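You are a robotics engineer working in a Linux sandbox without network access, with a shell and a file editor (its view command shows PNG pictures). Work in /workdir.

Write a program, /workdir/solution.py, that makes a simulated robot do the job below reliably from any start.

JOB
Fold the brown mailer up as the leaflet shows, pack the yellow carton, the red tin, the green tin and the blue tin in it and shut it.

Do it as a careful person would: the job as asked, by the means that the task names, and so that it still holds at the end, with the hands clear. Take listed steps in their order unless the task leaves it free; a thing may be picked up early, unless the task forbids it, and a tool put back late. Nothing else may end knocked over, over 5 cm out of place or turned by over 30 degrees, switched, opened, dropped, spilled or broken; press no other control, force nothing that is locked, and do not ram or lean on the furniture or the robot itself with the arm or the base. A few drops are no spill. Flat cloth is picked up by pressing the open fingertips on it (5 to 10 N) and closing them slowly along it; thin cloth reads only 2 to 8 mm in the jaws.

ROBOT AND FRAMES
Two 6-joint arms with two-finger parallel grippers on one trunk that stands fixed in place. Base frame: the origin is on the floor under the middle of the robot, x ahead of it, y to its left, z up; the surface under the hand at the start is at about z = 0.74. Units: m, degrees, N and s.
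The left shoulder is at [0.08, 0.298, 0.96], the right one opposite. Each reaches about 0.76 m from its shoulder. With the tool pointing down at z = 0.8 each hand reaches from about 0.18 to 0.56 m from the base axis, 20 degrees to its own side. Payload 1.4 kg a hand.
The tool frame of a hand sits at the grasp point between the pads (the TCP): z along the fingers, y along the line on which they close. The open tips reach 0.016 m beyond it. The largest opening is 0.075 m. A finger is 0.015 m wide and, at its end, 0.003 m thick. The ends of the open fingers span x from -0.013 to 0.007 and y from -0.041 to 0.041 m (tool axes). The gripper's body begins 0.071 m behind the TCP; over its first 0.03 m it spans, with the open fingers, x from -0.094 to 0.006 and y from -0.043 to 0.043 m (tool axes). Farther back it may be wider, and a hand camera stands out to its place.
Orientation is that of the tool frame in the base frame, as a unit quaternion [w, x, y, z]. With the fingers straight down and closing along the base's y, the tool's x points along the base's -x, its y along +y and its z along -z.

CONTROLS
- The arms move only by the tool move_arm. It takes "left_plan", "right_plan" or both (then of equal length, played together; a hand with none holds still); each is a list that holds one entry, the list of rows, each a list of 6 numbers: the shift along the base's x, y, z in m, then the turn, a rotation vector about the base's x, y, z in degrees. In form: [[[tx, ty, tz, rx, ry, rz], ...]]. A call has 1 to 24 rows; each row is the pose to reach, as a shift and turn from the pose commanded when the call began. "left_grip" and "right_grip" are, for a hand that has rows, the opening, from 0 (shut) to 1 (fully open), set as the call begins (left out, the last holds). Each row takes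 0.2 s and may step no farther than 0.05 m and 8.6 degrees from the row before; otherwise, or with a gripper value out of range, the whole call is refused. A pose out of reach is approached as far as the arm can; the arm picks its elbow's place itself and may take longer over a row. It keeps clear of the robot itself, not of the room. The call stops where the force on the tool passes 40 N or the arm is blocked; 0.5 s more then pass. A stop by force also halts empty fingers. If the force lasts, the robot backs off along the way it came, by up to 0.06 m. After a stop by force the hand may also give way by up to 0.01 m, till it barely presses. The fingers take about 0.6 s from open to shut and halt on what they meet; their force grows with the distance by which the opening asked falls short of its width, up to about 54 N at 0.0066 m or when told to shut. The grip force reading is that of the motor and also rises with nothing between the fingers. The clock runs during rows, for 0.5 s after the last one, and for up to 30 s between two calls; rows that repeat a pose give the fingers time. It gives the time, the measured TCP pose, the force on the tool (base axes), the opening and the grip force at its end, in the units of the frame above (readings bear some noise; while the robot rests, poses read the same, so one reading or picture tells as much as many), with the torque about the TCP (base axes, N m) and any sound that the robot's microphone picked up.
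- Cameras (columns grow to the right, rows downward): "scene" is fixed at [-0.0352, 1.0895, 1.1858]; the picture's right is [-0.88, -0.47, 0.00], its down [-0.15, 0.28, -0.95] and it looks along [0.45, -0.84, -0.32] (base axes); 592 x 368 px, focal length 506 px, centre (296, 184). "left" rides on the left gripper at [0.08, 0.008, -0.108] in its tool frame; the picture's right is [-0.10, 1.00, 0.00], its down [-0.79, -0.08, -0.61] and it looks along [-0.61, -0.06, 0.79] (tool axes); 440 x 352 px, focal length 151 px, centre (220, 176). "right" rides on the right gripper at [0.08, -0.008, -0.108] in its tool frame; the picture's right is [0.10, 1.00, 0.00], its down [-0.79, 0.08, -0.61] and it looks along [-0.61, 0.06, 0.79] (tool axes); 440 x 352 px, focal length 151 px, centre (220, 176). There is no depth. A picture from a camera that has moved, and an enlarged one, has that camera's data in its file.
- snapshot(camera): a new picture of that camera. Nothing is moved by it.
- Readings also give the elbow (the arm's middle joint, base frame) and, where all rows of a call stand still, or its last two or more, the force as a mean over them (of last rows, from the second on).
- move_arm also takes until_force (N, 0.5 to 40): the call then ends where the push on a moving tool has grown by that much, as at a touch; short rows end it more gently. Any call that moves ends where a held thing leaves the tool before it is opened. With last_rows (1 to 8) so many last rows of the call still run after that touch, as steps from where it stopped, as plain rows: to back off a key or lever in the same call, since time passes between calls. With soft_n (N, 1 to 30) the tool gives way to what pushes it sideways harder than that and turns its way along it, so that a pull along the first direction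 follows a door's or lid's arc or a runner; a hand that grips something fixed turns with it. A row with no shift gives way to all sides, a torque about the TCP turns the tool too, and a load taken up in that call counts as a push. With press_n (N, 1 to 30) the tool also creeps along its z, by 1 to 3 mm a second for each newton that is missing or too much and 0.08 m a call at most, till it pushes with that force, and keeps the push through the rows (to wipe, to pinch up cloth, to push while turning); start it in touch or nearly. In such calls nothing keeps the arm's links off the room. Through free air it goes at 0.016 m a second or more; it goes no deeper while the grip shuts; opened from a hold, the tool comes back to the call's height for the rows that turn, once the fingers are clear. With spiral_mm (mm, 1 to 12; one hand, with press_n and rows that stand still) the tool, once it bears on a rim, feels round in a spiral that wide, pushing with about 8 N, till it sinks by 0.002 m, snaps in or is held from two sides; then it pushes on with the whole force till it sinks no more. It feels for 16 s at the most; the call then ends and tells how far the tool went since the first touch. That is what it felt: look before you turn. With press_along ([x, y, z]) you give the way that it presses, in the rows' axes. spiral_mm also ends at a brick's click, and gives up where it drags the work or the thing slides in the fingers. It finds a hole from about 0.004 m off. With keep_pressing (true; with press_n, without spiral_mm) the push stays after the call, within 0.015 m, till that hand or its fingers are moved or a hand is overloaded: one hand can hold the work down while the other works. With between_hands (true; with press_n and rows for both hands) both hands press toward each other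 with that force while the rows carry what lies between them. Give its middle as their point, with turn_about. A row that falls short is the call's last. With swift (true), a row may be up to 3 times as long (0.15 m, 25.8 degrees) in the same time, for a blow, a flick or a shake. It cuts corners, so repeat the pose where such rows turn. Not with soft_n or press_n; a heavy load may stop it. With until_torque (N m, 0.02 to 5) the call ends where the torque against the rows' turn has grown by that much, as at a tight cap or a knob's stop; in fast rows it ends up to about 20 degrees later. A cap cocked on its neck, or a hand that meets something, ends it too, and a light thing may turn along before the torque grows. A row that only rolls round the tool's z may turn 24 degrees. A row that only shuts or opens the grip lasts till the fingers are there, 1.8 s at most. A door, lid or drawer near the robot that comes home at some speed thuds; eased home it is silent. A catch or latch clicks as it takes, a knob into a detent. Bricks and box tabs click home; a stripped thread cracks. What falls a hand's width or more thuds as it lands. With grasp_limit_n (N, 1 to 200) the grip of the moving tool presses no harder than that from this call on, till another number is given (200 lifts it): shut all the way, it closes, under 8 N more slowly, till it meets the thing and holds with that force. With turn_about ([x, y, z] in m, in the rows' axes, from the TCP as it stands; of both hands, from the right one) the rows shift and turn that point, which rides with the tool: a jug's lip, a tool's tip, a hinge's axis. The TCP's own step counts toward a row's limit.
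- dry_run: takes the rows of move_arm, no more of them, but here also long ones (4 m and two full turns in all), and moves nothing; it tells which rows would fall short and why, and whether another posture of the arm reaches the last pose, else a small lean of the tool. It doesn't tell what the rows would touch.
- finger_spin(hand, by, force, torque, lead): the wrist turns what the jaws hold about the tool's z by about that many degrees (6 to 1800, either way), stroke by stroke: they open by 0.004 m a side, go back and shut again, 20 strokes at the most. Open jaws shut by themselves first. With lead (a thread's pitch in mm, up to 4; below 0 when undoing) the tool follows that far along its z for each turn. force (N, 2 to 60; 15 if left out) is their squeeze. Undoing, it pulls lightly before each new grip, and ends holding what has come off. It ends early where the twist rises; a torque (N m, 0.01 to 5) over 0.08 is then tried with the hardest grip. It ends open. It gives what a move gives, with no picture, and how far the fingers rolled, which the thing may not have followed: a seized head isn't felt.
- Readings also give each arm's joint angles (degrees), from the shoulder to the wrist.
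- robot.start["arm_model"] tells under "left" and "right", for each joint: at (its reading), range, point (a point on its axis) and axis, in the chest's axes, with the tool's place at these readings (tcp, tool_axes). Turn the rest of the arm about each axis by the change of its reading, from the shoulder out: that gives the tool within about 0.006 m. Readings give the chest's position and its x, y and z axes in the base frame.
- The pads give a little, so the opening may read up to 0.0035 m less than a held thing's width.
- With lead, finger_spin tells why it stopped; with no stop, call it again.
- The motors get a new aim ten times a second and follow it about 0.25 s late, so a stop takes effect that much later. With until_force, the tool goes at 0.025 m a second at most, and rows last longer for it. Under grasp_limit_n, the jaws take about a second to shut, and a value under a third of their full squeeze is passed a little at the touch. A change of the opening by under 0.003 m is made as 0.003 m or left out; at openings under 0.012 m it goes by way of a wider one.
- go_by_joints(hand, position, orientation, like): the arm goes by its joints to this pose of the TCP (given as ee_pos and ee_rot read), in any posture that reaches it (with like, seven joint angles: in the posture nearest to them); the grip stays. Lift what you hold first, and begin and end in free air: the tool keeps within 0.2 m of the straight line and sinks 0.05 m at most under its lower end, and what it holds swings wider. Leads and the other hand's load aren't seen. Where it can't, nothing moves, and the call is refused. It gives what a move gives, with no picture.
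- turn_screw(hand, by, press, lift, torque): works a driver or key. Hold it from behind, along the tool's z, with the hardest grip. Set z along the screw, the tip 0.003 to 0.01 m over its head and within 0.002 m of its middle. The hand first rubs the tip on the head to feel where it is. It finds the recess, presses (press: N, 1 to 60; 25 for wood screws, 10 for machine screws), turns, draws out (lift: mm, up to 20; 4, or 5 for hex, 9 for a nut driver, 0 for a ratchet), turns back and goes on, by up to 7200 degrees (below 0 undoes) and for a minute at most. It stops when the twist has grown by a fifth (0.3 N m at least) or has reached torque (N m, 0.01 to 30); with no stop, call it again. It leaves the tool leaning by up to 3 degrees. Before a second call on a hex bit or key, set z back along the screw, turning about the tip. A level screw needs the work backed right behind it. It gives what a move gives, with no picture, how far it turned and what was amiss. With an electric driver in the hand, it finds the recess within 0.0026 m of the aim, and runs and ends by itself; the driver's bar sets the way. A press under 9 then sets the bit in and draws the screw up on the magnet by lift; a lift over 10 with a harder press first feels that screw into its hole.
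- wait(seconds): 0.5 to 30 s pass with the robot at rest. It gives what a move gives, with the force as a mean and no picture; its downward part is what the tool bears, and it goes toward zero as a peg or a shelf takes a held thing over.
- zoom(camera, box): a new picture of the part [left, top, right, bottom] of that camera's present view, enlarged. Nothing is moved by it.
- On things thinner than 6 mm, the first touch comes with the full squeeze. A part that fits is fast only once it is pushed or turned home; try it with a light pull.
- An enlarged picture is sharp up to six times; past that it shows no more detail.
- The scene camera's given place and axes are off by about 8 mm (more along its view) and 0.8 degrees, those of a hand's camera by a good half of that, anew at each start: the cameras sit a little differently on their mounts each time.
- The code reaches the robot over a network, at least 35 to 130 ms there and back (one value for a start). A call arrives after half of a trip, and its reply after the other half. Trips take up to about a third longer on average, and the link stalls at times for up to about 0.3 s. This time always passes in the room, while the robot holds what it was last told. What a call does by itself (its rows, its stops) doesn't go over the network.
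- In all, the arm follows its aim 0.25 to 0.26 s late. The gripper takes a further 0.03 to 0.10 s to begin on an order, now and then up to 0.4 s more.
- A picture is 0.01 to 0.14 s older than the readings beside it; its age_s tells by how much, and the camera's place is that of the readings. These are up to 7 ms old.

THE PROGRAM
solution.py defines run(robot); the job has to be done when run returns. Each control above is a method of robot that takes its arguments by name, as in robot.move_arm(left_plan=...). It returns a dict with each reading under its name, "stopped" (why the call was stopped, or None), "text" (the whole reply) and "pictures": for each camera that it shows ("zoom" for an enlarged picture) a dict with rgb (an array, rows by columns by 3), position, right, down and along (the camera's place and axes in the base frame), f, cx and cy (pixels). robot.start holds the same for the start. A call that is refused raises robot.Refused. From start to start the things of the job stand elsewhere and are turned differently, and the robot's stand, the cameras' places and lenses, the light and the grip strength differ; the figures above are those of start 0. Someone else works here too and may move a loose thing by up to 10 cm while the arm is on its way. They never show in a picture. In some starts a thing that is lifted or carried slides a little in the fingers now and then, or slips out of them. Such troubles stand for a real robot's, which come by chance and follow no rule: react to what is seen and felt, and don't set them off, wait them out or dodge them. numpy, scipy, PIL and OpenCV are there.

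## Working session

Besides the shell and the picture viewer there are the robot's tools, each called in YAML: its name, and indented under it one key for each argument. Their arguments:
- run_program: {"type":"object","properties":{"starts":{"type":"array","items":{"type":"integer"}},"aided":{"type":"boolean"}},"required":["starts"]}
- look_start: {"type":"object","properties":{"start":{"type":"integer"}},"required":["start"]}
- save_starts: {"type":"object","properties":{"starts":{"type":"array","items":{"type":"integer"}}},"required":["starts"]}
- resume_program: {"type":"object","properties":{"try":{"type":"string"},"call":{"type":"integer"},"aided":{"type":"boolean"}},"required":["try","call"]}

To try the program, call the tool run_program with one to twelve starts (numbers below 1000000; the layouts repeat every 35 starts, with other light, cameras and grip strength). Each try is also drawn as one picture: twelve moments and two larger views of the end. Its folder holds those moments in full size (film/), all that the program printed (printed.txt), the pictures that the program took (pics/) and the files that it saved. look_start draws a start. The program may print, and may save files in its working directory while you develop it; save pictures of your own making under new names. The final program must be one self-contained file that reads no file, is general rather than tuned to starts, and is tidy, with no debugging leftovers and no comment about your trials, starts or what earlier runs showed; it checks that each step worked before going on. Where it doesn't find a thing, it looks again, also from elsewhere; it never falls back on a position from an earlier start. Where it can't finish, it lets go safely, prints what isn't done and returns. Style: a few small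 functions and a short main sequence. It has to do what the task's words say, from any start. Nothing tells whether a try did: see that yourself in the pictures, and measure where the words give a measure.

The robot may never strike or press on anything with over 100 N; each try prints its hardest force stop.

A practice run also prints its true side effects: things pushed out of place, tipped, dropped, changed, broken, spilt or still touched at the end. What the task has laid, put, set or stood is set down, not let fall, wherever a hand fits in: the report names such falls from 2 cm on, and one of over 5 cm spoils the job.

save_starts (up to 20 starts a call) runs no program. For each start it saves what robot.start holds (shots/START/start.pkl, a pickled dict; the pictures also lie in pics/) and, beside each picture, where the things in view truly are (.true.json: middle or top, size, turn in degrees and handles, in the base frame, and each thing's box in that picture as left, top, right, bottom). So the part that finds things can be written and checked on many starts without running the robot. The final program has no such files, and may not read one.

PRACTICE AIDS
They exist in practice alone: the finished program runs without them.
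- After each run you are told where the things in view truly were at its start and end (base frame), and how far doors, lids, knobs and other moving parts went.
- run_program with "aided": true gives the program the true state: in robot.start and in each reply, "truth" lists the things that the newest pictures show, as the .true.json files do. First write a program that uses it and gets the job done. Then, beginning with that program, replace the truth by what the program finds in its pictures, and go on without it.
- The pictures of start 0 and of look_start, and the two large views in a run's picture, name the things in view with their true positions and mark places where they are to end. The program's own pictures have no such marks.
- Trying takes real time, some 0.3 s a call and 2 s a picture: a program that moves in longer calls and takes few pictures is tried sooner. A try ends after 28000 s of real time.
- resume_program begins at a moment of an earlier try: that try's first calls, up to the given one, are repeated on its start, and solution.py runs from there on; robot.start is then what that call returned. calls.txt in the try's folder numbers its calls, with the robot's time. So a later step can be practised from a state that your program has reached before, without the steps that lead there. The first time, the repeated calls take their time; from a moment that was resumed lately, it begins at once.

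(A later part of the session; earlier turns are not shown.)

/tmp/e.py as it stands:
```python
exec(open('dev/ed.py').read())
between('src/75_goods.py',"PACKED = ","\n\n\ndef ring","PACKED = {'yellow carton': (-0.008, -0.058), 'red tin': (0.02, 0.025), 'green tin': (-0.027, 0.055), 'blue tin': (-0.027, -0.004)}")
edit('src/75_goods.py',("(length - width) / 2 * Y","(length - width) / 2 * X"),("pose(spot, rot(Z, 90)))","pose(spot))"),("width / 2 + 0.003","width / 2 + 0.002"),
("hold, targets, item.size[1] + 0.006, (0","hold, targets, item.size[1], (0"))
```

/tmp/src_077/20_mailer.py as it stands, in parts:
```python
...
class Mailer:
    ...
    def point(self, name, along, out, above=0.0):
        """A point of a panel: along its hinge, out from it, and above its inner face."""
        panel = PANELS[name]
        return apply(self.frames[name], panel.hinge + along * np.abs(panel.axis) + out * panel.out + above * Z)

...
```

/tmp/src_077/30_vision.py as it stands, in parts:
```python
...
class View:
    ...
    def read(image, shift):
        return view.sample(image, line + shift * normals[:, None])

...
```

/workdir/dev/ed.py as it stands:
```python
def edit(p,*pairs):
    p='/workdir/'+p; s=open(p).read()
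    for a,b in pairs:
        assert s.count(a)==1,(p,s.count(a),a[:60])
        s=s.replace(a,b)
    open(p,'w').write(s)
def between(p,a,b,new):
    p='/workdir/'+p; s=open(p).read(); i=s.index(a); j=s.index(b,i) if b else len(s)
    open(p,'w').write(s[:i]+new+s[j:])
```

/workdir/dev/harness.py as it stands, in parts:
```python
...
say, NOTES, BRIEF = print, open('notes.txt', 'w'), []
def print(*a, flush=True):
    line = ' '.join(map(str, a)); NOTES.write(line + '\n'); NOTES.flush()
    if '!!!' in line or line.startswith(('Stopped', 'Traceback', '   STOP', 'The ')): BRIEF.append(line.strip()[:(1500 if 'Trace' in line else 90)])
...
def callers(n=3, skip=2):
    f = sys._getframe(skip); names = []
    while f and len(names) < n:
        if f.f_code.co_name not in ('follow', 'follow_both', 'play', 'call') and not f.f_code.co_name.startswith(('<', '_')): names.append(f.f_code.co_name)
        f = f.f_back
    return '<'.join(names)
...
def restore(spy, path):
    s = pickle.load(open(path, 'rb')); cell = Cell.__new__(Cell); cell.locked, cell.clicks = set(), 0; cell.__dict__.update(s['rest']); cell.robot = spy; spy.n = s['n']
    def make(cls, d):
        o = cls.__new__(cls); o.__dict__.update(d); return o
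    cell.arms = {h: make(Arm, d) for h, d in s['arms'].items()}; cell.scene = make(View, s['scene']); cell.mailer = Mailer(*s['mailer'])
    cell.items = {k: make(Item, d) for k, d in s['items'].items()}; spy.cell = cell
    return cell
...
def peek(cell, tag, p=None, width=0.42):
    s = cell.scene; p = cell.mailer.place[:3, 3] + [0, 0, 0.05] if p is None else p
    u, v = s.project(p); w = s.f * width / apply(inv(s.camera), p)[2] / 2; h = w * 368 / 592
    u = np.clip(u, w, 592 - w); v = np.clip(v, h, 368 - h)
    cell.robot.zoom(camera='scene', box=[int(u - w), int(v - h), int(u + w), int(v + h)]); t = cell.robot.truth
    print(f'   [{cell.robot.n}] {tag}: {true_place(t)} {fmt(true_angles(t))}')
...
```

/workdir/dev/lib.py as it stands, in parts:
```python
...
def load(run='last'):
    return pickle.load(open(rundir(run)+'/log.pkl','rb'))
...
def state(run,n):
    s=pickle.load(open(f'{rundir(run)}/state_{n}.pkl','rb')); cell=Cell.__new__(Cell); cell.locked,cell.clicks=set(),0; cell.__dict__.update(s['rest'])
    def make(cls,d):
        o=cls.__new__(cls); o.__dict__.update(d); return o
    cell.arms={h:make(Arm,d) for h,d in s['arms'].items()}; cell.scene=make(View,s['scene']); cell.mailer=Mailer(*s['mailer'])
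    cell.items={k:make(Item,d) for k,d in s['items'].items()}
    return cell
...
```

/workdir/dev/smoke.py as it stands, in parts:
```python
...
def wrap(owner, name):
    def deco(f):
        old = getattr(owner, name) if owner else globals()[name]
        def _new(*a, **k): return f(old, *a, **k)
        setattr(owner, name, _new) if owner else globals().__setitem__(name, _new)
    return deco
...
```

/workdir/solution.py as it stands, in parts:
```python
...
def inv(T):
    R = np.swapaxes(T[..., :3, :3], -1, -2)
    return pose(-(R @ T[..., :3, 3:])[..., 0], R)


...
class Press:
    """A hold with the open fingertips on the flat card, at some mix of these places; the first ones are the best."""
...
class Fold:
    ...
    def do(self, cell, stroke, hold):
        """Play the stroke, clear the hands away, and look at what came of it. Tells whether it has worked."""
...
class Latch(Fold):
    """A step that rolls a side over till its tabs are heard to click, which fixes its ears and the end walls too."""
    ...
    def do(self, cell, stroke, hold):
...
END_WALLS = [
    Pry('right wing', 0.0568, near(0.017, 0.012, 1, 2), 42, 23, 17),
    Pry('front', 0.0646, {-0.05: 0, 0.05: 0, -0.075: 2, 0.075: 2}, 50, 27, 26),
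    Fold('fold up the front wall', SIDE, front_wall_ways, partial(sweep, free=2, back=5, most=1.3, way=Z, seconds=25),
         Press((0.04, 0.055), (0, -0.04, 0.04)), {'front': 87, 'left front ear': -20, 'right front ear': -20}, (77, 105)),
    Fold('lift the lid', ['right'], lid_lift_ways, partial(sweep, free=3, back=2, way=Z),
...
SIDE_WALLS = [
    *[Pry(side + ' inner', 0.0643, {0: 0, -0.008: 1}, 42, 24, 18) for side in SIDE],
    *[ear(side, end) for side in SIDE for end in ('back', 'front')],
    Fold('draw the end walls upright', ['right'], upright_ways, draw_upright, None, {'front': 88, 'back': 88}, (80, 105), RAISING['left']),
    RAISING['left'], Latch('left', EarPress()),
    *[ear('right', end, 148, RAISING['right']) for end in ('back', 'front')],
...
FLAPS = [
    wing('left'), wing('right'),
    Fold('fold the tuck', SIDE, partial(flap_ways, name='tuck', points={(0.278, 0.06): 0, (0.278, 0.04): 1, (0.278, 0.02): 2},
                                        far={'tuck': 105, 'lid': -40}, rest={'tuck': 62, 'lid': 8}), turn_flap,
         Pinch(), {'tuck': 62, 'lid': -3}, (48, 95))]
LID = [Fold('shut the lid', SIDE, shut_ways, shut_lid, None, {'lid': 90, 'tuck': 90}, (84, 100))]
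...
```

```bash
cd /workdir && cat /tmp/smoke_all.txt | cut -c1-200; for s in 0 3; do echo "--- $s"; grep -v -E "approach<|rehearsal" runs/077_start$s/notes.txt | awk '/draw the end walls/{f=1} f' | head -42 | cut -c1-170; done
```

```text
1 789 calls 228 s: bring[ 390. -100.  -42.], bring[390. -70.   1.], bring[390. -70.   1.], bring[360. -30. -40.]
2 741 calls 109 s: bring[ 390. -100.  -42.], bring[390. -70.   1.], bring[390. -70.   1.], bring[360. -30. -40.]
4 748 calls 106 s: bring[ 390. -100.  -42.], bring[390. -70.   1.], bring[390. -70.   1.], bring[360. -30. -40.]
5 766 calls 116 s: bring[ 390. -100.  -42.], bring[390. -70.   1.], bring[390. -70.   1.], bring[360. -30. -40.]
6 778 calls 256 s: bring[ 390. -100.  -42.], bring[390. -70.   1.], bring[390. -70.   1.], bring[360. -30. -40.]
7 776 calls 207 s: bring[ 390. -140.  -50.], NUDGE, bring[ 375. -150.    1.], bring[ 375. -150.    1.], bring[360. -30. -40.]
8 764 calls 133 s: bring[ 390. -100.  -42.], bring[390. -70.   1.], bring[390. -70.   1.], bring[360. -30. -40.]
9 746 calls 97 s: bring[ 390. -100.  -42.], bring[390. -70.   1.], bring[390. -70.   1.], bring[360. -30. -40.]
10 741 calls 119 s: bring[ 390. -100.  -42.], bring[390. -70.   1.], bring[390. -70.   1.], bring[360. -30. -40.]
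11 758 calls 120 s: bring[ 390. -100.  -42.], bring[390. -70.   1.], bring[390. -70.   1.], bring[360. -30. -40.]
13 744 calls 88 s: bring[ 390. -100.  -42.], bring[390. -70.   1.], bring[390. -70.   1.], bring[360. -30. -40.]
14 762 calls 77 s: bring[ 390. -100.  -42.], bring[390. -70.   1.], bring[390. -70.   1.], bring[360. -30. -40.]
15 743 calls 83 s: bring[ 390. -100.  -42.], bring[390. -70.   1.], bring[390. -70.   1.], bring[360. -30. -40.]
16 740 calls 88 s: bring[ 390. -100.  -42.], bring[390. -70.   1.], bring[390. -70.   1.], bring[360. -30. -40.]
17 738 calls 81 s: bring[ 390. -100.  -42.], bring[390. -70.   1.], bring[390. -70.   1.], bring[360. -30. -40.]
18 745 calls 81 s: bring[ 390. -100.  -42.], bring[390. -70.   1.], bring[390. -70.   1.], bring[360. -30. -40.]
19 740 calls 84 s: bring[ 390. -100.  -42.], bring[390. -70.   1.], bring[390. -70.   1.], bring[360. -30. -40.]
--- 0
== 684 draw the end walls upright right 12  (real 1019, waited 697)
   [699] peek earpress gap 41: [396. -71.   1. 741.   0.] RFE=81 RBE=86 RW=3 RI=19 front=91 back=88 lid=-8
   [707] inspect<do [395.7 -70.7   0.8] err [-1.3  0.3 -0.2] n843 s0.002 front=88 back=84 LW=1(2) RFE=89(80) RW=3(3)
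== 707 raise the left side left 5/1  (real 1060, waited 725)
   [726] peek raise_side: [397. -71.   1. 741.   0.] LI=24 LT=4 front=85 RFE=80 RBE=85 back=84 LO=7 LFE=89
   [728] peek raise_side: [397. -71.   1. 741.   0.] LI=34 LT=9 front=85 RFE=80 RBE=85 back=84 LO=16 LFE=89 LBE=88
   [730] peek raise_side: [397. -71.   1. 741.   0.] LI=36 LT=10 front=85 RFE=80 RBE=85 back=84 LO=36 LFE=89 LBE=88
   [732] peek raise_side: [397. -71.   1. 741.   0.] LI=28 LT=6 front=85 RFE=80 LO=62 LFE=89 RBE=85 back=84 LBE=88
   [734] peek raise_side: [397. -71.   1. 741.   0.] LI=24 LT=5 LFE=89 LO=80 front=85 RFE=80 RBE=85 back=84 LBE=88
   [736] peek raise_side: [397. -71.   1. 741.   0.] LI=23 LT=5 LFE=90 LO=90 front=85 RFE=80 RBE=85 back=84 LBE=90
   [738] peek raise_side: [397. -71.   1. 741.   0.] LI=36 LT=14 LFE=96 LO=91 front=85 RFE=80 RBE=85 back=84 LBE=95
   [740] peek raise_side: [397. -71.   1. 741.   0.] LT=36 LI=41 LFE=96 LO=91 front=85 RFE=80 RBE=85 back=84 LBE=95
   [742] peek raise_side: [397. -71.   1. 741.   0.] LT=75 LI=35 LFE=89 LO=81 front=85 RFE=80 RBE=85 LBE=88 back=84
   [744] peek raise_side: [397. -71.   1. 741.   0.] LT=75 LI=34 LFE=89 LO=88 front=85 RFE=80 RBE=85 LBE=101 back=85
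   [752] inspect<do [395.1 -73.9   0.7] err [ 0.1 -1.9  0.7] n762 s0.003 LW=0(2) LO=47 LT=28(44) LI=37(20) RFE=89(80) RW=3(3)
== 752 roll over the left side left -1/4  (real 1107, waited 767)
   [769] peek earpress gap 43: [395. -72.   0. 741.   0.] RFE=78 RBE=85 RW=3 RI=19 front=92 back=86
   [774] peek roll_side: [395. -72.   0. 741.   0.] LT=59 LI=26 RFE=79 LFE=89 LO=71 RBE=85 LBE=88 RW=3
   [776] peek roll_side: [395. -72.   0. 741.   0.] LT=62 LI=27 LFE=89 LO=80 RFE=79 RBE=85 LBE=88 RW=2
   [778] peek roll_side: [395. -72.   0. 741.   0.] LT=61 LI=27 LFE=90 LO=89 RFE=79 RBE=85 LBE=90 RW=2
   [780] peek roll_side: [395. -72.   0. 741.   0.] LT=66 LI=36 LFE=90 LO=90 RFE=79 RBE=85 LBE=90 RW=2 front=92
   [782] peek roll_side: [395. -72.   0. 741.   0.] LFE=90 LI=54 LT=68 LO=90 RFE=80 RBE=85 LBE=90 RW=2 front=91
   [784] peek roll_side: [395. -72.   0. 741.   0.] LFE=90 LI=71 LO=90 LT=69 RFE=80 RBE=85 LBE=90 RW=2 front=91
   [786] peek roll_side: [395. -72.   0. 741.   0.] LFE=90 LI=81 LO=90 LT=70 RFE=80 RBE=85 LBE=90 front=91 RW=2
   [788] peek roll_side: [395. -72.   0. 741.   0.] LFE=90 LI=91 LO=90 LT=71 RFE=80 RBE=85 LBE=90 RW=2 front=91
   [807] inspect<do [394.  -71.9  -0.1] err [-1.   0.1 -0.1] n825 s0.002 front=89 back=86 LFE=90 LBE=90(88) LW=1(2) LO=52(51) LT=21(44) LI=83(60) RW=3(2)
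   !!! NOT DONE roll over the left side 807
== 807 roll over the left side left -3/2  (real 1154, waited 810)
   [823] peek earpress gap 41: [396. -71.   0. 741.   0.] RFE=83 RBE=85 RW=2 RI=19 front=92 back=85
   [828] peek roll_side: [397. -71.   0. 741.   0.] LI=60 LT=44 RFE=83 LFE=89 LO=55 RBE=85 LBE=88 RW=2
   [830] peek roll_side: [397. -71.   0. 741.   0.] LT=44 LI=59 LFE=89 RFE=83 LO=76 RBE=85 LBE=88 RW=2
   [832] peek roll_side: [397. -71.   0. 742.   0.] LT=44 LI=59 LFE=90 RFE=83 LO=87 RBE=85 LBE=89 front=92
   [834] peek roll_side: [397. -71.   0. 741.   0.] LI=72 LT=46 LFE=90 LO=90 RFE=85 RBE=85 LBE=90 front=92
   [836] peek roll_side: [397. -71.   0. 741.   0.] LFE=90 LI=75 LT=47 LO=90 RFE=86 LBE=90 RBE=85 front=92
   [838] peek roll_side: [397. -71.   0. 741.   0.] LFE=90 LI=84 LO=90 LT=53 RFE=86 LBE=90 RBE=85 front=91
   [840] peek roll_side: [397. -71.   0. 741.   0.] LFE=90 LI=93 LO=90 LT=58 RFE=87 LBE=90 RBE=85 front=91
   [842] peek roll_side: [397. -71.   0. 741.   0.] LFE=90 LI=99 LO=90 LT=63 RFE=87 LBE=90 RBE=85 front=91
   [861] inspect<do [396.3 -70.8   0.1] err [-0.7  0.2  0.1] n764 s0.003 front=87 back=86 LFE=90 LBE=90(88) LW=1(2) LO=53 LT=27(44) LI=85(65) RW=2(2)
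   !!! NOT DONE roll over the left side 861
== 861 roll over the left side left -1/1  (real 1204, waited 858)
   [876] peek earpress gap 42: [399. -71.   1. 741.   0.] RFE=87 RBE=85 RW=2 RI=19 front=92 back=90
   [881] peek roll_side: [399. -71.   1. 741.   0.] LI=65 LT=44 RFE=87 LFE=89 LO=53 RBE=85 LBE=88 RW=2
--- 3
== 678 draw the end walls upright right 12  (real 938, waited 673)
   [692] peek earpress gap 43: [386. -61.   1. 742.   0.] RBE=89 RFE=87 RW=-2 RI=20 back=92 front=88 lid=-13 tuck=-2
   [700] inspect<do [398.2 -63.   -0.5] err [ 9.2 -4.  -0.5] n781 s0.002 front=86 back=85 LBE=84(88) LW=-1(0) LI=15(20) RW=-2(-2)
== 700 raise the left side left 5/3  (real 980, waited 703)
   [717] peek raise_side: [389. -59.   0. 741.   0.] LI=25 RFE=87 LT=3 front=86 RBE=85 back=84 LO=7 LFE=89
   [719] peek raise_side: [389. -59.   0. 741.   0.] LI=34 RFE=87 LT=8 front=86 RBE=85 back=84 LO=17 LFE=89
   [721] peek raise_side: [389. -59.   0. 741.   0.] LI=42 LT=12 RFE=87 front=86 RBE=85 back=84 LO=32 LFE=89 LBE=88
   [723] peek raise_side: [389. -59.   0. 741.   0.] LI=30 LT=6 RFE=87 front=86 RBE=85 LO=61 LFE=89 back=84 LBE=88
   [725] peek raise_side: [389. -59.   0. 741.   0.] LI=26 LT=5 LFE=89 RFE=87 LO=78 front=86 RBE=85 back=84 LBE=88
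   [727] peek raise_side: [389. -59.   0. 741.   0.] LI=25 LT=4 LFE=90 LO=90 RFE=87 front=86 RBE=85 back=84 LBE=90
   [729] peek raise_side: [389. -59.   0. 741.   0.] LI=37 LT=12 LFE=90 LO=90 RFE=87 front=86 RBE=85 back=84 LBE=90
   [731] peek raise_side: [389. -59.   0. 741.   0.] LT=36 LI=45 LFE=90 LO=90 RFE=87 front=86 RBE=85 back=84 LBE=90
   [733] peek raise_side: [389. -59.   0. 741.   0.] LT=74 LI=36 LFE=89 LO=78 RFE=87 front=86 RBE=85 back=84 LBE=88
   [735] peek raise_side: [389. -59.   0. 741.   0.] LT=75 LI=35 LFE=90 LO=90 RFE=87 front=86 RBE=85 back=88 LBE=109
   [743] inspect<do [396.8 -63.5  -0.6] err [ 8.8 -3.5 -0.6] n701 s0.003 LBE=84(88) LW=-1(0) LO=49(51) LT=43(44) LI=22(22) RW=-2(-2)
== 743 roll over the left side left -1/8  (real 1026, waited 744)
   [760] peek earpress gap 44: [389. -59.   0. 741.   0.] RFE=86 RBE=85 RW=-2 RI=20 front=92 back=89
   [765] peek roll_side: [389. -59.   0. 741.   0.] LT=60 LI=29 RFE=86 LFE=89 LO=69 RBE=85 LBE=88 RW=-2
   [767] peek roll_side: [389. -59.   0. 741.   0.] LT=60 LI=30 LFE=89 RFE=86 LO=78 RBE=85 LBE=89 RW=-2
   [769] peek roll_side: [389. -59.   0. 741.   0.] LT=58 LI=29 LFE=90 LO=90 RFE=86 RBE=85 LBE=90 RW=-2
   [771] peek roll_side: [389. -59.   0. 741.   0.] LT=66 LI=41 LFE=90 LO=90 RFE=87 RBE=85 LBE=90 RW=-2
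   [773] peek roll_side: [389. -59.   0. 741.   0.] LFE=90 LT=68 LI=53 LO=90 RFE=87 RBE=85 LBE=90 RW=-2 front=91
   [775] peek roll_side: [389. -59.   0. 741.   0.] LFE=90 LI=70 LO=90 LT=69 RFE=88 RBE=85 LBE=90 RW=-2 front=91
   [777] peek roll_side: [389. -60.   0. 741.   0.] LFE=90 LI=80 LO=90 LT=71 RFE=88 RBE=85 LBE=90 RW=-2 front=91
   [779] peek roll_side: [389. -60.   0. 741.   0.] LFE=90 LI=90 LO=90 LT=72 RFE=88 RBE=85 LBE=90 RW=-2
   [798] inspect<do [398.1 -63.1  -0.7] err [ 9.1 -4.1 -0.7] n740 s0.004 front=86 back=90 LFE=90 LBE=92(88) LW=-1(0) LO=51(52) LT=69(44) LI=29(61) RW=-2(-2)
   !!! NOT DONE roll over the left side 798
== 798 roll over the left side left -1/6  (real 1079, waited 790)
   [815] peek earpress gap 41: [392. -57.   0. 741.   0.] RFE=89 RBE=85 RW=-2 RI=20 front=92 back=87
   [822] peek roll_side: [392. -57.   0. 741.   0.] LI=61 LT=44 RFE=89 LFE=89 LO=56 RBE=85 LBE=88 RW=-2
   [824] peek roll_side: [392. -57.   0. 741.   0.] LT=43 LI=60 LFE=89 RFE=90 LO=77 RBE=85 LBE=88 RW=-2
   [826] peek roll_side: [392. -57.   0. 741.   0.] LT=43 LI=60 LFE=90 RFE=90 LO=88 RBE=85 LBE=89 front=92
   [828] peek roll_side: [392. -57.   0. 741.   0.] LT=42 LI=66 LFE=90 LO=90 RFE=90 RBE=85 LBE=90 front=92
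   [830] peek roll_side: [392. -57.   0. 741.   0.] LFE=90 LI=77 LT=47 LO=90 RFE=91 LBE=90 RBE=85 front=92
   [832] peek roll_side: [392. -57.   0. 741.   0.] LFE=90 LI=86 LO=90 LT=53 RFE=92 LBE=90 RBE=85 front=91
   [834] peek roll_side: [392. -57.   0. 741.   0.] LFE=90 LI=94 LO=90 LT=58 RFE=92 LBE=90 RBE=85 front=91
   [836] peek roll_side: [392. -57.   0. 741.   0.] LFE=90 LI=100 LO=90 RFE=93 LT=62 LBE=90 RBE=85 front=91
   [857] inspect<do [401.8 -58.7  -0.7] err [ 8.8 -1.7 -0.7] n826 s0.002 front=87 back=88 LFE=90 LBE=90(88) LW=-0(0) LO=53(52) LT=90(44) LI=16(65) RW=-2(-2)
   !!! NOT DONE roll over the left side 857
== 857 roll over the left side left -3/4  (real 1131, waited 838)
   [870] peek earpress gap 42: [395. -55.   0. 741.   0.] RFE=88 RBE=85 RW=-2 RI=20 front=92 back=86
   [877] peek roll_side: [395. -55.   0. 741.   0.] LI=65 LT=44 RFE=88 LFE=89 LO=56 RBE=85 LBE=88 RW=-2
```

```bash
cd /workdir && awk '$1>=757 && $1<=794' runs/077_start3/trace.txt | cut -c1-150 | grep -v travel; echo; grep -l "click" runs/07[0-5]*/notes.txt; for r in 075_start0 074_start7; do echo $r; grep -B14 -m1 "click" runs/$r/notes.txt | cut -c1-170 | grep -v approach; done
```

```text
757 r n2 tip[  -4.3 -106.3   62.4] miss[-2.5 -4.9 -3.7] F[-1.3 -0.8  5.3] gap 74.9 lead[ 0.2 -0.3 -0.3  0.4 -0.1  0.6] press_down<take<do
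758 r n6 tip[  -3.  -107.    58.6] miss[-1.2 -5.6 -5.4] F[-2.4 -0.2  5.3] gap 58.7 lead[ 0.2 -0.3 -0.3  0.4 -0.1  0.6] take<do<do
759 r n6 tip[  -8.5 -106.9   57.4] miss[-6.4 -5.4 -4.6] F[ 0.4 -0.8 10.4] gap 43.6 lead[ 0.2 -0.3 -0.3  0.4 -0.1  0.6] take<do<do
762 l n4 tip[-21.6 171.1  85.8] miss[-0.6  0.4  0.7] F[1.3 0.3 3. ] gap 74.9 lead[0. 0. 0. 0. 0. 0.] approach<roll_side<do
763 l n2 tip[-21.5 170.7  84.4] miss[-0.5 -0.  -0.7] F[-2.6  1.7  0.5] gap 74.9 lead[ 0.   0.1  0.1 -0.4  0.1  0.2] settle<approach<roll_side
764 l n8 tip[-21.8 109.4  66. ] miss[-1.7 -0.9  0.5] F[-3.9  1.4  3.2] gap 69.3 lead[ 0.   0.1  0.1 -0.4  0.1  0.2] shove<roll_side<do
766 l n3 tip[-21.1  91.4  64.3] miss[-0.2  1.1 -0.2] F[0.6 2.3 0.6] gap 60.4 lead[-0.   0.3 -0.4  0.3  0.3 -0.1] shove<roll_side<do
768 l n2 tip[-20.7  79.5  60.1] miss[0.8 0.5 0.8] F[-5.4  3.7  1.4] gap 60.4 lead[ 0.   0.3 -0.4  0.   0.1 -0. ] shove<roll_side<do
770 l n2 tip[-21.   78.4  47.8] miss[ 1.  -0.9  1.4] F[-0.1  3.   2.2] gap 57.4 lead[ 0.2  0.3 -0.2 -0.2  0.4  0.5] shove<roll_side<do
772 l n2 tip[-20.7  81.6  38.9] miss[2.1 0.1 1.9] F[-4.6  4.6  4.1] gap 49.5 lead[ 0.   0.3 -0.1 -0.  -0.1  0.1] shove<roll_side<do
774 l n2 tip[-21.8  84.8  27.4] miss[1.7 1.2 0.3] F[-2.4  4.4  3.7] gap 41.6 lead[ 0.1  0.3  0.2 -0.2 -0.1  0.1] shove<roll_side<do
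776 l n2 tip[-23.2  86.8  18.8] miss[0.9 0.2 0.2] F[-1.8  3.2  3.9] gap 36.0 lead[ 0.3  0.3 -0.   0.1 -0.1  0.2] shove<roll_side<do
778 l n2 tip[-23.6  90.9  13.3] miss[1.2 0.5 1.3] F[-2.9  4.4  2.4] gap 27.7 lead[ 0.1  0.3 -0.2  0.4 -0.4  0.2] shove<roll_side<do
780 l n5 tip[-24.6  99.5  10. ] miss[ 0.3  4.1 -0.3] F[-4.3  5.6  2.9] gap 9.2 lead[ 0.1  0.3 -0.1  0.2 -0.5  0.2] roll_side<do<do
781 l n6 tip[-24.  100.6   9.8] miss[1.  0.7 1.3] F[-4.5  3.1  6. ] gap 8.6 lead[ 0.1  0.3 -0.1  0.2 -0.5  0.2] roll_side<do<do
782 l n4 tip[-23.1 100.4  10.2] miss[ 0.9 -0.1  0.4] F[-0.1 -0.1 -1.2] gap 29.7 lead[0. 0. 0. 0. 0. 0.] let_go<roll_side<do
783 l n7 tip[-24.3  99.5  88.6] miss[-0.2 -1.  -1.2] F[ 1.8 -1.6 -2.6] gap 29.7 lead[0. 0. 0. 0. 0. 0.] let_go<roll_side<do
784 l n5 tip[-24.5  96.7  86.3] miss[ 0.5 -1.2  1.4] F[-2.7  1.3  0.8] gap 0.0 lead[0. 0. 0. 0. 0. 0.] roll_side<do<do
785 l n2 tip[-25.3  97.8  84. ] miss[-0.2 -0.2 -0.9] F[0.7 0.1 1.6] gap 0.0 lead[ 0.  -0.   0.4 -0.3  0.2 -0.4] settle<roll_side<do
786 l n6 tip[-26.7  99.1  68.7] miss[-1.5  1.1 -0.2] F[ 3.1 -2.6  5.2] gap 0.0 lead[ 0.  -0.   0.4 -0.3  0.2 -0.4] press_down<roll_side<do
787 l n2 tip[-26.1 100.1  67.4] miss[-1.   2.1 -2.5] F[ 2.8 -3.4  6.7] gap 0.0 lead[ 0.  -0.   0.4 -0.3  0.2 -0.4] press_down<roll_side<do
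788 l n2 tip[-26.6  99.9  65.9] miss[-1.5  1.9 -1.5] F[ 1.2 -1.4 16.8] gap 0.0 lead[ 0.  -0.   0.4 -0.3  0.2 -0.4] press_down<roll_side<do
789 l n2 tip[-27.  100.4  65. ] miss[-2.   2.4 -2.4] F[ 0.3 -0.8 24.4] gap 0.0 lead[ 0.  -0.   0.4 -0.3  0.2 -0.4] press_down<roll_side<do
790 l n4 tip[-27.5 101.6 103. ] miss[-0.4  1.2 -2. ] F[ 0.5 -0.1 -2.1] gap 0.0 lead[0. 0. 0. 0. 0. 0.] let_go<roll_side<do
791 r n4 tip[  -9.8 -104.6   95.5] miss[-0.5  0.4 -2. ] F[ 1.7  0.2 -3. ] gap 43.6 lead[0. 0. 0. 0. 0. 0.] let_go<leave<do
792 r n1 tip[  -9.7 -104.9   95.7] miss[-0.5  0.1 -1.8] F[ 0.7  0.2 -2.9] gap 74.6 lead[0. 0. 0. 0. 0. 0.] leave<do<do

runs/074_start7/notes.txt
runs/075_start0/notes.txt
075_start0
   [891] inspect<do [389.  -68.5   1.5] err [-1.   0.5  0.5] n769 s0.003 front=87 LW=0(9) LI=15(20) RW=6(10)
== 891 raise the left side left 4/6  (real 1294, waited 971)
   [903] take<do [395.3 -65.7  -2. ] err [-0.7  0.3 -0. ] n405 s0.001 back=92(88) RBE=80(87) RW=0(10)
   [926] inspect<do [389.8 -91.1   4.4] err [-0.2 -1.1  0.4] n784 s0.003 LW=0(6) LO=33 LT=13(1) LI=19(20) RBE=81(85)
   !!! NOT DONE raise the left side 926
== 926 set the front wall upright right 12/4  (real 1353, waited 1023)
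   [958] inspect<do [389.7 -91.    4.4] err [-0.3 -1.   0.4] n728 s0.003 front=86 lid=-4(-0) LW=0(6) LT=6(1) LI=12(20)
== 958 roll over the left side left -1/6  (real 1395, waited 1064)
   [974] take<do [390.8 -88.3   3.4] err [-0.2  0.7  0.4] n358 s0.001 RBE=82(89) RW=4(10)
   STOP 985 stopped in row 2 (left hand): the held thing left the tool; the commanded pose is now the measured one shove<roll_side<do
   SOUND 991 heard: click, click let_go<roll_side<do
074_start7
   [1234] inspect<bring [389.5 -44.5   0.3] err [0.5 4.5 1.3] n717 s0.004 
   [1267] inspect<bring [391.1 -35.7   0.8] err [0.1 3.3 0.8] n758 s0.004 
== 1267 set the back wall upright right -2/7  (real 1910, waited 1451)
   [1298] inspect<do [391.2 -35.5   0.8] err [0.2 3.5 0.8] n759 s0.004 back=90
== 1298 set the front wall upright right 12/3  (real 1951, waited 1488)
   [1330] inspect<do [391.3 -35.4   0.8] err [0.3 4.6 0.8] n824 s0.004 front=86 RFE=80(85) RBE=83(87)
== 1330 raise the left side left 7/5  (real 1991, waited 1526)
   [1366] inspect<do [391.6 -34.1   0.6] err [0.6 4.9 0.6] n690 s0.005 LO=48(48) LT=48(49) LI=22(22) RFE=78(85)
== 1366 roll over the left side left 0/5  (real 2036, waited 1569)
   SOUND 1400 heard: click, click press_down<roll_side<do
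```

```bash
cd /workdir && diff <(cat /tmp/src_075/80_folding.py) src/80_folding.py | cut -c1-190; grep -n "roll over" -A2 /tmp/src_075/86_steps.py | cut -c1-200; python3 dev/show.py 077_start3 775 798 all 4 400
```

```text
99c99
< def ear_ways(cell, arm, end):
---
> def ear_ways(cell, arm, end, far):
103c103
<     bends = [rest - 11, rest, *np.linspace(rest + 20, 146, 6)]
---
>     bends = [rest - 11, rest, *np.linspace(rest + 20, far, int((far - rest) / 26) + 1)]
115,122c115,122
< def upright_ways(cell, arm, name):
<     """Ways to push the front or back wall upright from outside."""
<     mailer, sign = cell.mailer, -1 if name == 'front' else 1
<     shapes, ways = [mailer.folded({name: bend}) for bend in (min(mailer.angles[name], 84) - 8, 84, 93)], []
<     for along, lean, toward, spin, cost in choices(near(0.065, 0.015, 1, 1), near(25, 12, 2, 0.7), near(50, 25, 2, 0.5), near(0, 30, 6, 0)):
<         turn = leaning(lean, arm.side * (90 - sign * (90 - toward)), spin)
<         ways.append((cost, [lay_on(shape, name, turn, arm.side * along, 0.045) for shape in shapes]))
<     return rank(cell, arm, ways, [mailer] + shapes[1:], touched=[name], count=3, depth=0.04)
---
> def upright_ways(cell, arm):
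>     return EarPress().ways(cell, arm, [cell.mailer])
> 
> 
> def draw_upright(cell, hold):
>     EarPress().take(cell, hold)
>     cell.robot.wait(seconds=20)
>     EarPress().leave(cell, hold.arm)
193c193
<         turns = [side_turn(arm, step[4], pitch) for step in RAISE]
---
>         turns = [side_turn(arm, step[4], pitch * (1 - step[4] / 54)) for step in RAISE]
80:            Fold(f'roll over the {side} side', [side], side_roll_ways, roll_side, hold, side_angles(side, 90, 90, 90), (80, 100), locks)]
81-
82-
[(775, '834_zoom.png'), (777, '836_zoom.png'), (779, '838_zoom.png'), (796, '855_left.png'), (797, '856_right.png'), (798, '857_zoom.png')]
(1600, 640) 6
```

```bash
cd /workdir && awk '$1>=1385 && $1<=1402' runs/074_start7/trace.txt | cut -c1-150 | grep -v travel; echo; awk '$1>=982 && $1<=997' runs/075_start0/trace.txt | cut -c1-150 | grep -v travel
```

```text
1385 l n3 tip[-24.2  91.9  63.5] miss[ 0.   1.6 -0.6] F[3.8 2.1 0.6] gap 57.6 lead[ 0.  -0.1  0.1 -0.1  0.8  0.4] shove<roll_side<do
1386 l n2 tip[-24.9  79.5  58.3] miss[-0.8  0.5 -0.6] F[-1.7  2.9 -0.1] gap 57.4 lead[-0.   0.2 -0.1 -0.2 -0.   0.3] shove<roll_side<do
1387 l n2 tip[-24.9  78.5  48.1] miss[-0.6 -0.7  2. ] F[-4.2  3.9  2.8] gap 57.4 lead[-0.   0.2 -0.4  0.3 -0.1  0.1] shove<roll_side<do
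1388 l n2 tip[-24.8  81.4  37.2] miss[-0.5 -0.2  0.6] F[-5.5  4.5  3.9] gap 48.8 lead[ 0.   0.3 -0.3  0.   0.3  0.1] shove<roll_side<do
1389 l n2 tip[-25.2  83.5  27.8] miss[-0.7  0.   0.8] F[-0.5  2.8  4.4] gap 43.2 lead[-0.1  0.3  0.1 -0.6  0.   0.1] shove<roll_side<do
1390 l n2 tip[-25.2  86.8  19.6] miss[-0.5  0.2  1.1] F[-5.8  4.3  4.6] gap 34.9 lead[-0.   0.3 -0.2 -0.   0.2  0. ] shove<roll_side<do
1391 l n2 tip[-25.1  90.7  12.9] miss[-0.2  0.5  0.9] F[-0.5  1.6  3.9] gap 26.8 lead[-0.   0.3 -0.2 -0.2  0.1  0.1] shove<roll_side<do
1392 l n5 tip[-25.2  92.2  12.4] miss[-0.2 -2.7  2.2] F[1.1 0.2 6.4] gap 24.7 lead[ 0.   0.3 -0.3  0.1  0.1  0.1] roll_side<do<work
1393 l n6 tip[-25.   99.8  11.2] miss[0.1 0.  2.7] F[-1.7  2.3  7.1] gap 8.6 lead[ 0.   0.3 -0.3  0.1  0.1  0.1] roll_side<do<work
1394 l n4 tip[-25.1  99.8  11.2] miss[-0.1 -0.1  0. ] F[-1.7  2.4 -1.1] gap 29.7 lead[0. 0. 0. 0. 0. 0.] let_go<roll_side<do
1395 l n7 tip[-25.   99.7  89. ] miss[ 0.  -0.2 -2.2] F[ 0.3 -0.7 -2.4] gap 29.7 lead[0. 0. 0. 0. 0. 0.] let_go<roll_side<do
1396 l n5 tip[-24.2  98.1  85.4] miss[0.8 0.1 1.4] F[-0.5  0.   0.9] gap 0.0 lead[0. 0. 0. 0. 0. 0.] roll_side<do<work
1397 l n2 tip[-26.   98.5  82.7] miss[-0.9  0.4 -1.2] F[1.4 0.  1.6] gap 0.0 lead[ 0.1  0.   0.3 -0.3  0.   0. ] settle<roll_side<do
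1398 l n2 tip[-24.6  97.5  84. ] miss[ 0.4 -0.5  0. ] F[-3.1  2.3 -0.5] gap 0.0 lead[ 0.1 -0.   0.1 -0.2  0.   0.1] settle<roll_side<do
1399 l n6 tip[-25.3  97.7  68.9] miss[-0.3 -0.3  1. ] F[-0.5  0.9  3.4] gap 0.0 lead[ 0.1 -0.   0.1 -0.2  0.   0.1] press_down<roll_side<do
1400 l n2 tip[-26.   97.6  67.9] miss[-1.  -0.4 -1.1] F[ 3.6 -1.7  6.2] gap 0.0 lead[ 0.1 -0.   0.1 -0.2  0.   0.1] press_down<roll_side<do
1401 l n2 tip[-26.   97.9  66.7] miss[-1.  -0.2 -1.2] F[-1.2  1.4 13.3] gap 0.0 lead[ 0.1 -0.   0.1 -0.2  0.   0.1] press_down<roll_side<do
1402 l n2 tip[-26.5  98.3  64.8] miss[-1.6  0.3 -3.2] F[ 3.3 -1.7 19.1] gap 0.0 lead[ 0.1 -0.   0.1 -0.2  0.   0.1] press_down<roll_side<do

982 l n2 tip[-20.9  78.7  37.6] miss[ 2.9 -2.3  0.7] F[-5.7  3.8  4.1] gap 50.0 lead[ 0.1  0.3  0.1 -0.6  1.7 -0. ] shove<roll_side<do
983 l n2 tip[-19.7  81.7  28.2] miss[ 4.1 -1.7  1.1] F[-3.1  3.   1.2] gap 41.0 lead[ 0.2  0.1  0.2  0.2  1.8 -0. ] shove<roll_side<do
984 l n2 tip[-21.1  86.1  20.9] miss[ 3.1 -0.4  2.3] F[-2.2  4.3  4.5] gap 35.6 lead[ 0.2  0.2  0.1  1.1  1.1 -0.7] shove<roll_side<do
986 r n2 tip[  29.9 -108.2   18.7] miss[-0.8 -7.2 -2.7] F[-2.  -3.2 10.5] gap 2.2 lead[-0.1 -0.1 -0.2  0.3 -0.3 -0.5] shove<roll_side<do
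986 l n2 tip[-21.8  81.8  13.1] miss[-0.9  1.2 -0.6] F[ 2.  -2.8 -0.4] gap 28.4 lead[0. 0. 0. 0. 0. 0.] shove<roll_side<do
987 l n2 tip[-22.1  83.7  12.7] miss[ 3.  -6.1  0.7] F[ 2.8 -3.3  1.3] gap 28.4 lead[0. 0. 0. 0. 0. 0.] shove<roll_side<do
988 l n5 tip[-22.4  86.3  12.3] miss[ 3.  -8.   2.1] F[ 2.8 -5.8  4.3] gap 25.9 lead[-0.2 -0.1  0.2  1.3  0.4  0.2] roll_side<do<attempt
989 l n6 tip[-23.5  94.9  11.2] miss[ 1.8 -4.5  2.7] F[ 0.9 -0.2  5.4] gap 9.0 lead[-0.2 -0.1  0.2  1.3  0.4  0.2] roll_side<do<attempt
990 l n4 tip[-25.5  95.9  10.2] miss[-2.   0.7 -0.9] F[-2.8  2.9  0.6] gap 29.9 lead[0. 0. 0. 0. 0. 0.] let_go<roll_side<do
991 l n7 tip[-24.   97.3  88.5] miss[-0.6  2.2 -2.7] F[-0.3 -0.4 -2.6] gap 29.9 lead[0. 0. 0. 0. 0. 0.] let_go<roll_side<do
992 l n5 tip[-26.1  99.5  86. ] miss[-1.1  1.3  1.1] F[-1.3  2.1  1.2] gap 0.0 lead[0. 0. 0. 0. 0. 0.] roll_side<do<attempt
993 l n2 tip[-25.4  99.5  84.1] miss[-0.4  1.4 -0.9] F[-2.9  2.7  0.7] gap 0.0 lead[-0.1  0.1  0.1 -0.6 -0.2  0.1] settle<roll_side<do
994 l n2 tip[-25.3  99.2  83.6] miss[-0.4  1.1 -1.4] F[-1.8  1.1 -0.4] gap 0.0 lead[ 0.  -0.1  0.3 -1.  -0.2  0.3] settle<roll_side<do
995 l n2 tip[-25.2  98.2  84.3] miss[-0.2  0.1 -0.6] F[-1.7  1.5 -0.6] gap 0.0 lead[ 0.  -0.3  0.2 -1.1 -0.3  0.4] settle<roll_side<do
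996 l n6 tip[-26.2  99.1  69. ] miss[-1.3  1.   0. ] F[-0.3  0.6  1.6] gap 0.0 lead[ 0.  -0.3  0.2 -1.1 -0.3  0.4] press_down<roll_side<do
997 l n2 tip[-27.4 100.8  65.6] miss[-2.5  2.5 -4.3] F[ 1.5 -1.7  1.2] gap 0.0 lead[ 0.  -0.3  0.2 -1.1 -0.3  0.4] press_down<roll_side<do
```

View /tmp/a.png

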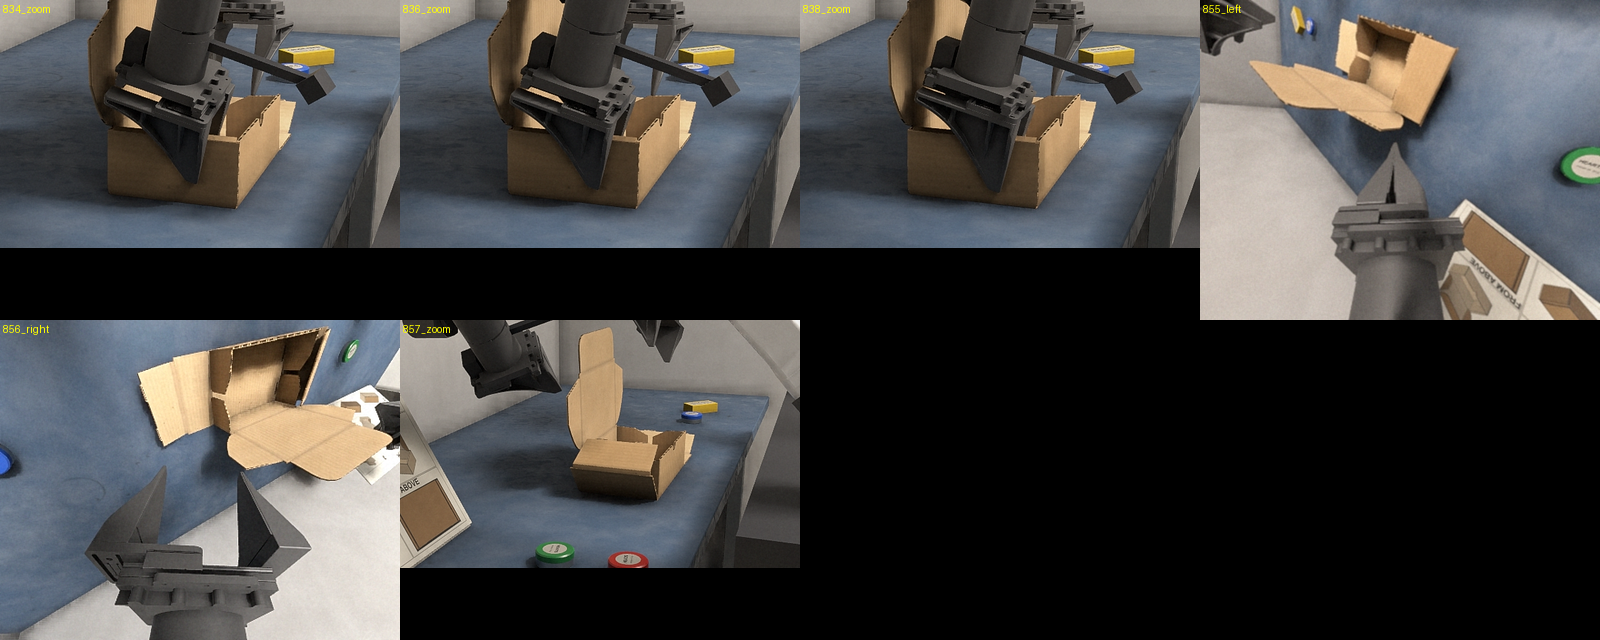

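```bash
cd /workdir && cat > dev/rolls.py <<'E'
import sys,re,glob
for d in sorted(sum([glob.glob(f'/workdir/runs/{r}*') for r in sys.argv[2:]],[])):
    L=open(d+'/notes.txt').read().split('\n'); T={int(l.split()[0]):l for l in open(d+'/trace.txt')}; blocks=[]
    for l in L:
        if l.startswith('=='): blocks.append([l])
        elif blocks: blocks[-1].append(l)
    k=0
    for b in blocks:
        if re.search('raise the|roll over|draw the',b[0]):
            k+=1
            if k>int(sys.argv[1]): break
            S='L' if 'left side' in b[0] else 'R'; g=lambda l,n:(re.findall(r'\b'+n+r'=(-?\d+)',l) or ['?'])[0]; out=[]
            for l in b[1:]:
                if 'earpress' in l: out.append(f"EP[f{g(l,'front')} b{g(l,'back')}]")
                elif 'peek' in l: out.append(f"{g(l,S+'O')}/{g(l,S+'T')}/{g(l,S+'I')}")
                elif 'click' in l: out.append('CLICK'+l.split()[1])
                elif 'STOP' in l: out.append('STOP')
                elif 'NOT DONE' in l: out.append('FAIL')
            pk=[l for l in b if 'peek' in l and 'earpress' not in l]
            if pk: out.append('f'+','.join(g(l,'front') for l in pk[-2:])+' b'+','.join(g(l,'back') for l in pk[-2:])+f" e{g(pk[-1],S+'FE')},{g(pk[-1],S+'BE')}")
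            if 'roll' in b[0] and pk:
                n=int(re.findall(r'\[(\d+)\]',pk[-1])[0]); out.append('gap '+','.join(re.findall(r'gap (\S+)',T.get(n+i,'gap ?'))[0] for i in (1,2)))
            print(d.split('/')[-1][:12].replace('start',''),b[0].split()[1],b[0].split()[2][:4],S,*(out[3:] if 'rais' in b[0] else out))
E
python3 dev/rolls.py 3 077
```

```text
077_0 684 draw R EP[f91 b88]
077_0 707 rais L 62/6/28 80/5/24 90/5/23 91/14/36 91/36/41 81/75/35 88/75/34 f85,85 b84,85 e89,101
077_0 752 roll L EP[f92 b86] 71/59/26 80/62/27 89/61/27 90/66/36 90/68/54 90/69/71 90/70/81 90/71/91 FAIL f91,91 b?,? e90,90 gap 11.2,8.6
077_1 719 draw R EP[f89 b90]
077_1 741 rais L 61/6/28 80/4/24 90/6/24 91/15/37 91/38/37 88/82/33 88/91/33 f86,86 b84,85 e89,89
077_1 784 roll L EP[f92 b86] 66/68/24 76/68/25 88/65/24 90/68/38 90/70/52 90/81/56 90/91/60 90/96/66 FAIL f91,91 b?,? e90,90 gap 26.2,21.7
077_11 612 draw R EP[f92 b84]
077_11 635 rais L 62/6/29 80/4/25 90/7/26 90/17/39 90/38/39 86/80/34 87/88/35 f91,91 b84,86 e90,89
077_11 677 roll L EP[f92 b86] 66/66/25 77/66/26 89/63/25 90/66/39 90/69/55 90/70/68 90/71/80 90/72/90 FAIL f91,91 b?,? e90,90 gap 14.8,8.6
077_12 687 draw R EP[f92 b83]
077_12 708 rais L 50/11/58 60/13/73 71/11/74 70/12/89 64/12/103 68/12/103 77/11/103 f91,91 b84,88 e89,116
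077_13 709 draw R EP[f92 b84]
077_13 733 rais L 62/6/29 79/4/24 90/7/27 90/14/39 90/36/42 82/76/34 90/77/33 f90,90 b85,87 e90,106
077_13 779 roll L EP[f92 b86] 70/62/28 79/63/28 89/61/28 90/69/41 90/71/51 90/83/55 90/92/57 90/86/79 FAIL f91,91 b?,? e90,92 gap 22.7,8.4
077_15 613 draw R EP[f92 b85]
077_15 635 rais L 62/6/27 80/5/23 90/6/23 90/14/36 90/41/38 84/80/34 85/81/34 f91,91 b85,85 e92,90
077_15 680 roll L EP[f92 b85] 69/65/24 77/65/25 90/62/24 90/66/36 90/69/55 90/79/60 90/86/64 90/91/70 FAIL f91,91 b?,? e90,90 gap 25.2,19.7
077_16 731 draw R EP[f88 b83]
077_16 756 rais L 62/6/28 80/4/24 91/6/23 92/13/33 92/27/39 91/73/34 91/74/34 f82,82 b83,83 e97,98
077_16 802 roll L EP[f92 b88] 70/62/26 78/61/27 90/61/27 90/67/41 90/74/51 90/80/57 90/89/62 90/95/66 FAIL f91,91 b?,? e90,92 gap 26.4,19.7
077_2 835 draw R EP[f92 b85]
077_2 860 rais L 58/7/31 78/4/25 90/4/25 90/10/34 90/29/43 82/79/33 83/80/32 f91,91 b85,86 e91,92
077_2 905 roll L EP[f92 b86] 69/63/27 78/64/28 89/61/28 90/66/42 90/68/55 90/69/68 90/70/81 90/71/91 FAIL f91,91 b?,? e91,90 gap 9.2,8.7
077_3 678 draw R EP[f88 b92]
077_3 700 rais L 61/6/30 78/5/26 90/4/25 90/12/37 90/36/45 78/74/36 90/75/35 f86,86 b84,88 e90,109
077_3 743 roll L EP[f92 b89] 69/60/29 78/60/30 90/58/29 90/66/41 90/68/53 90/69/70 90/71/80 90/72/90 FAIL f91,? b?,? e90,90 gap 9.2,8.6
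077_5 771 draw R EP[f88 b91]
077_5 793 rais L
077_5 820 draw R EP[f92 b92]
077_7 774 draw R EP[f88 b87]
077_8 686 draw R EP[f92 b88]
077_8 711 rais L 61/7/29 81/5/25 90/6/23 90/15/37 90/46/36 86/78/35 90/79/35 f91,91 b83,84 e90,96
077_8 753 roll L EP[f92 b87] 67/66/24 75/67/25 88/65/24 90/69/37 90/71/51 90/90/54 90/94/56 90/98/63 FAIL f91,91 b?,? e90,90 gap 26.7,24.8
```

```bash
cd /workdir && cat > dev/res.py <<'E'
def resume(spy):
    import glob
    for p in sorted(glob.glob('/workdir/dev/points/*.pkl')):
        t, pos, path = pickle.load(open(p, 'rb'))
        if abs(t - spy.start['t']) < 1.5 and np.allclose(pos, spy.start['left_ee_pos'], atol=0.002):
            cell = restore(spy, path); print('== resumed', path)
            if 'left_ee_rot' in spy.start:
                for a in cell.arms.values(): a.read(spy.start)
            return cell
    raise Exception(f'no point {spy.start["t"]} {spy.start.keys()}')
def step(what): return [f for f in END_WALLS + SIDE_WALLS + FLAPS + LID if f.what == what][0]
def once(cell, fold):
    plan = fold.plan(cell)
    if plan is None: print('   !!! no plan', fold.what); return False
    return fold.do(cell, *plan[1:])
E
cat > dev/point.py <<'E'
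exec(open('/workdir/dev/lib.py').read())
os.makedirs('/workdir/dev/points',exist_ok=True)
for a in sys.argv[1:]:
    run,n=a.split(':'); n=int(n); L=load(run+'/'[:0]) if False else pickle.load(open(f'/workdir/runs/{run}/log.pkl','rb'))
    e=[e for e in L if e['n']<=n and 't' in e['r'] and 'left_ee_pos' in e['r']][-1]; last=[e for e in L if e['n']==n][0]
    print(a,e['n'],e['r']['t'],last['name'],last['r'].get('t'),os.path.exists(f'/workdir/runs/{run}/state_{n}.pkl'))
    pickle.dump((last['r'].get('t',e['r']['t']),e['r']['left_ee_pos'],f'/workdir/runs/{run}/state_{n}.pkl'),open(f'/workdir/dev/points/{run}_{n}.pkl','wb'))
E
python3 dev/point.py 077_start3:743 077_start8:753 077_start16:802 077_start0:752; sed -n '742,745p' runs/077_start3/calls.txt | cut -c1-150
cat > dev/mk.sh <<'E'
#!/bin/bash
cd /workdir; cat src/[1-8]*.py dev/harness.py dev/res.py $(for e in "$@"; do echo dev/$e.py; done) > solution.py; python3 -m py_compile solution.py
E
cat > /tmp/t.py <<'E'
exec(open('/workdir/dev/feas.py').read().split("if __name__")[0])
for run,n in (('077_start3',743),('077_start8',753),('077_start16',802),('077_start0',752)):
    cell=state(run,n); f=Latch('left',Press((0, -0.02, 0.02), np.array([-0.03, -0.06, 0]))); p=f.plan(cell); print(run,p and (p[1].score,p[2].score), p and (inv(p[1].place)@p[1].tools[-1])[:3,2])
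E
python3 /tmp/t.py
```

```text
077_start3:743 740 1326.9 zoom None True
077_start8:753 750 1340.6 zoom None True
077_start16:802 799 1360.4 zoom None True
077_start0:752 749 1360.6 zoom None True
742 1327.1 s snapshot
743 1327.1 s zoom
744 1331.7 s move_arm
745 1337.2 s move_arm
077_start3 (np.float64(-0.5690180254462582), np.float64(4.910573378631485)) [ 0.24  0.   -0.97]
077_start8 (np.float64(-0.5690180254461472), np.float64(3.137381784730641)) [ 0.24  0.   -0.97]
077_start16 (np.float64(-0.5690180254463693), np.float64(4.910573378630589)) [ 0.24 -0.   -0.97]
077_start0 (np.float64(-0.5690180254468133), np.float64(4.910573378630589)) [ 0.24  0.   -0.97]
```

```bash
cd /workdir && python3 - <<'E'
exec(open('dev/ed.py').read())
between('dev/res.py',"        t, pos, path","def step","""        key, path = pickle.load(open(p, 'rb')); pic = list(spy.start['pictures'].values())[0]
        if np.allclose(key, [*pic['position'], pic['f'], pic['cx'], pic['cy']], atol=1e-4):
            cell = restore(spy, path); print('== resumed', path); return cell
    raise Exception('no point')
def tail(n=3):
    NOTES.flush(); BRIEF.clear()
""")
open('dev/point.py','w').write('''import pickle,sys,os,glob
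for f in glob.glob('/workdir/dev/points/*'): os.remove(f)
for a in sys.argv[1:]:
    run,n=a.split(':'); n=int(n); pic=[e for e in pickle.load(open(f'/workdir/runs/{run}/log.pkl','rb')) if e['n']==n][0]['pic']
    assert os.path.exists(f'/workdir/runs/{run}/state_{n}.pkl')
    pickle.dump(([*pic['position'],pic['f'],pic['cx'],pic['cy']],f'/workdir/runs/{run}/state_{n}.pkl'),open(f'/workdir/dev/points/{run}_{n}.pkl','wb'))
''')
E
python3 dev/point.py 077_start3:743 077_start8:753 077_start16:802 077_start0:752
cat > dev/pk.py <<'E'
@wrap(Cell, 'shove')
def _(old, self, *a, **k):
    old(self, *a, **k); who = callers(1, 3)
    if who in ('raise_side', 'roll_side', 'shut_lid'): peek(self, 'peek ' + who)
@wrap(EarPress, 'take')
def _(old, self, cell, hold):
    old(self, cell, hold); peek(cell, f'peek earpress gap {hold.arm.gap * 1000:.0f}')
@wrap(None, 'let_go')
def _(old, cell, *a, **k):
    if callers(1, 3) == 'roll_side': peek(cell, 'after roll_side')
    old(cell, *a, **k)
E
cat > dev/e1.py <<'E'
def experiment(spy):
    cell = resume(spy)
    once(cell, Latch('left', Press((0, -0.02, 0.02), np.array([-0.03, -0.06, 0]))))
E
dev/mk.sh pk e1
```

```text
(no output)
```

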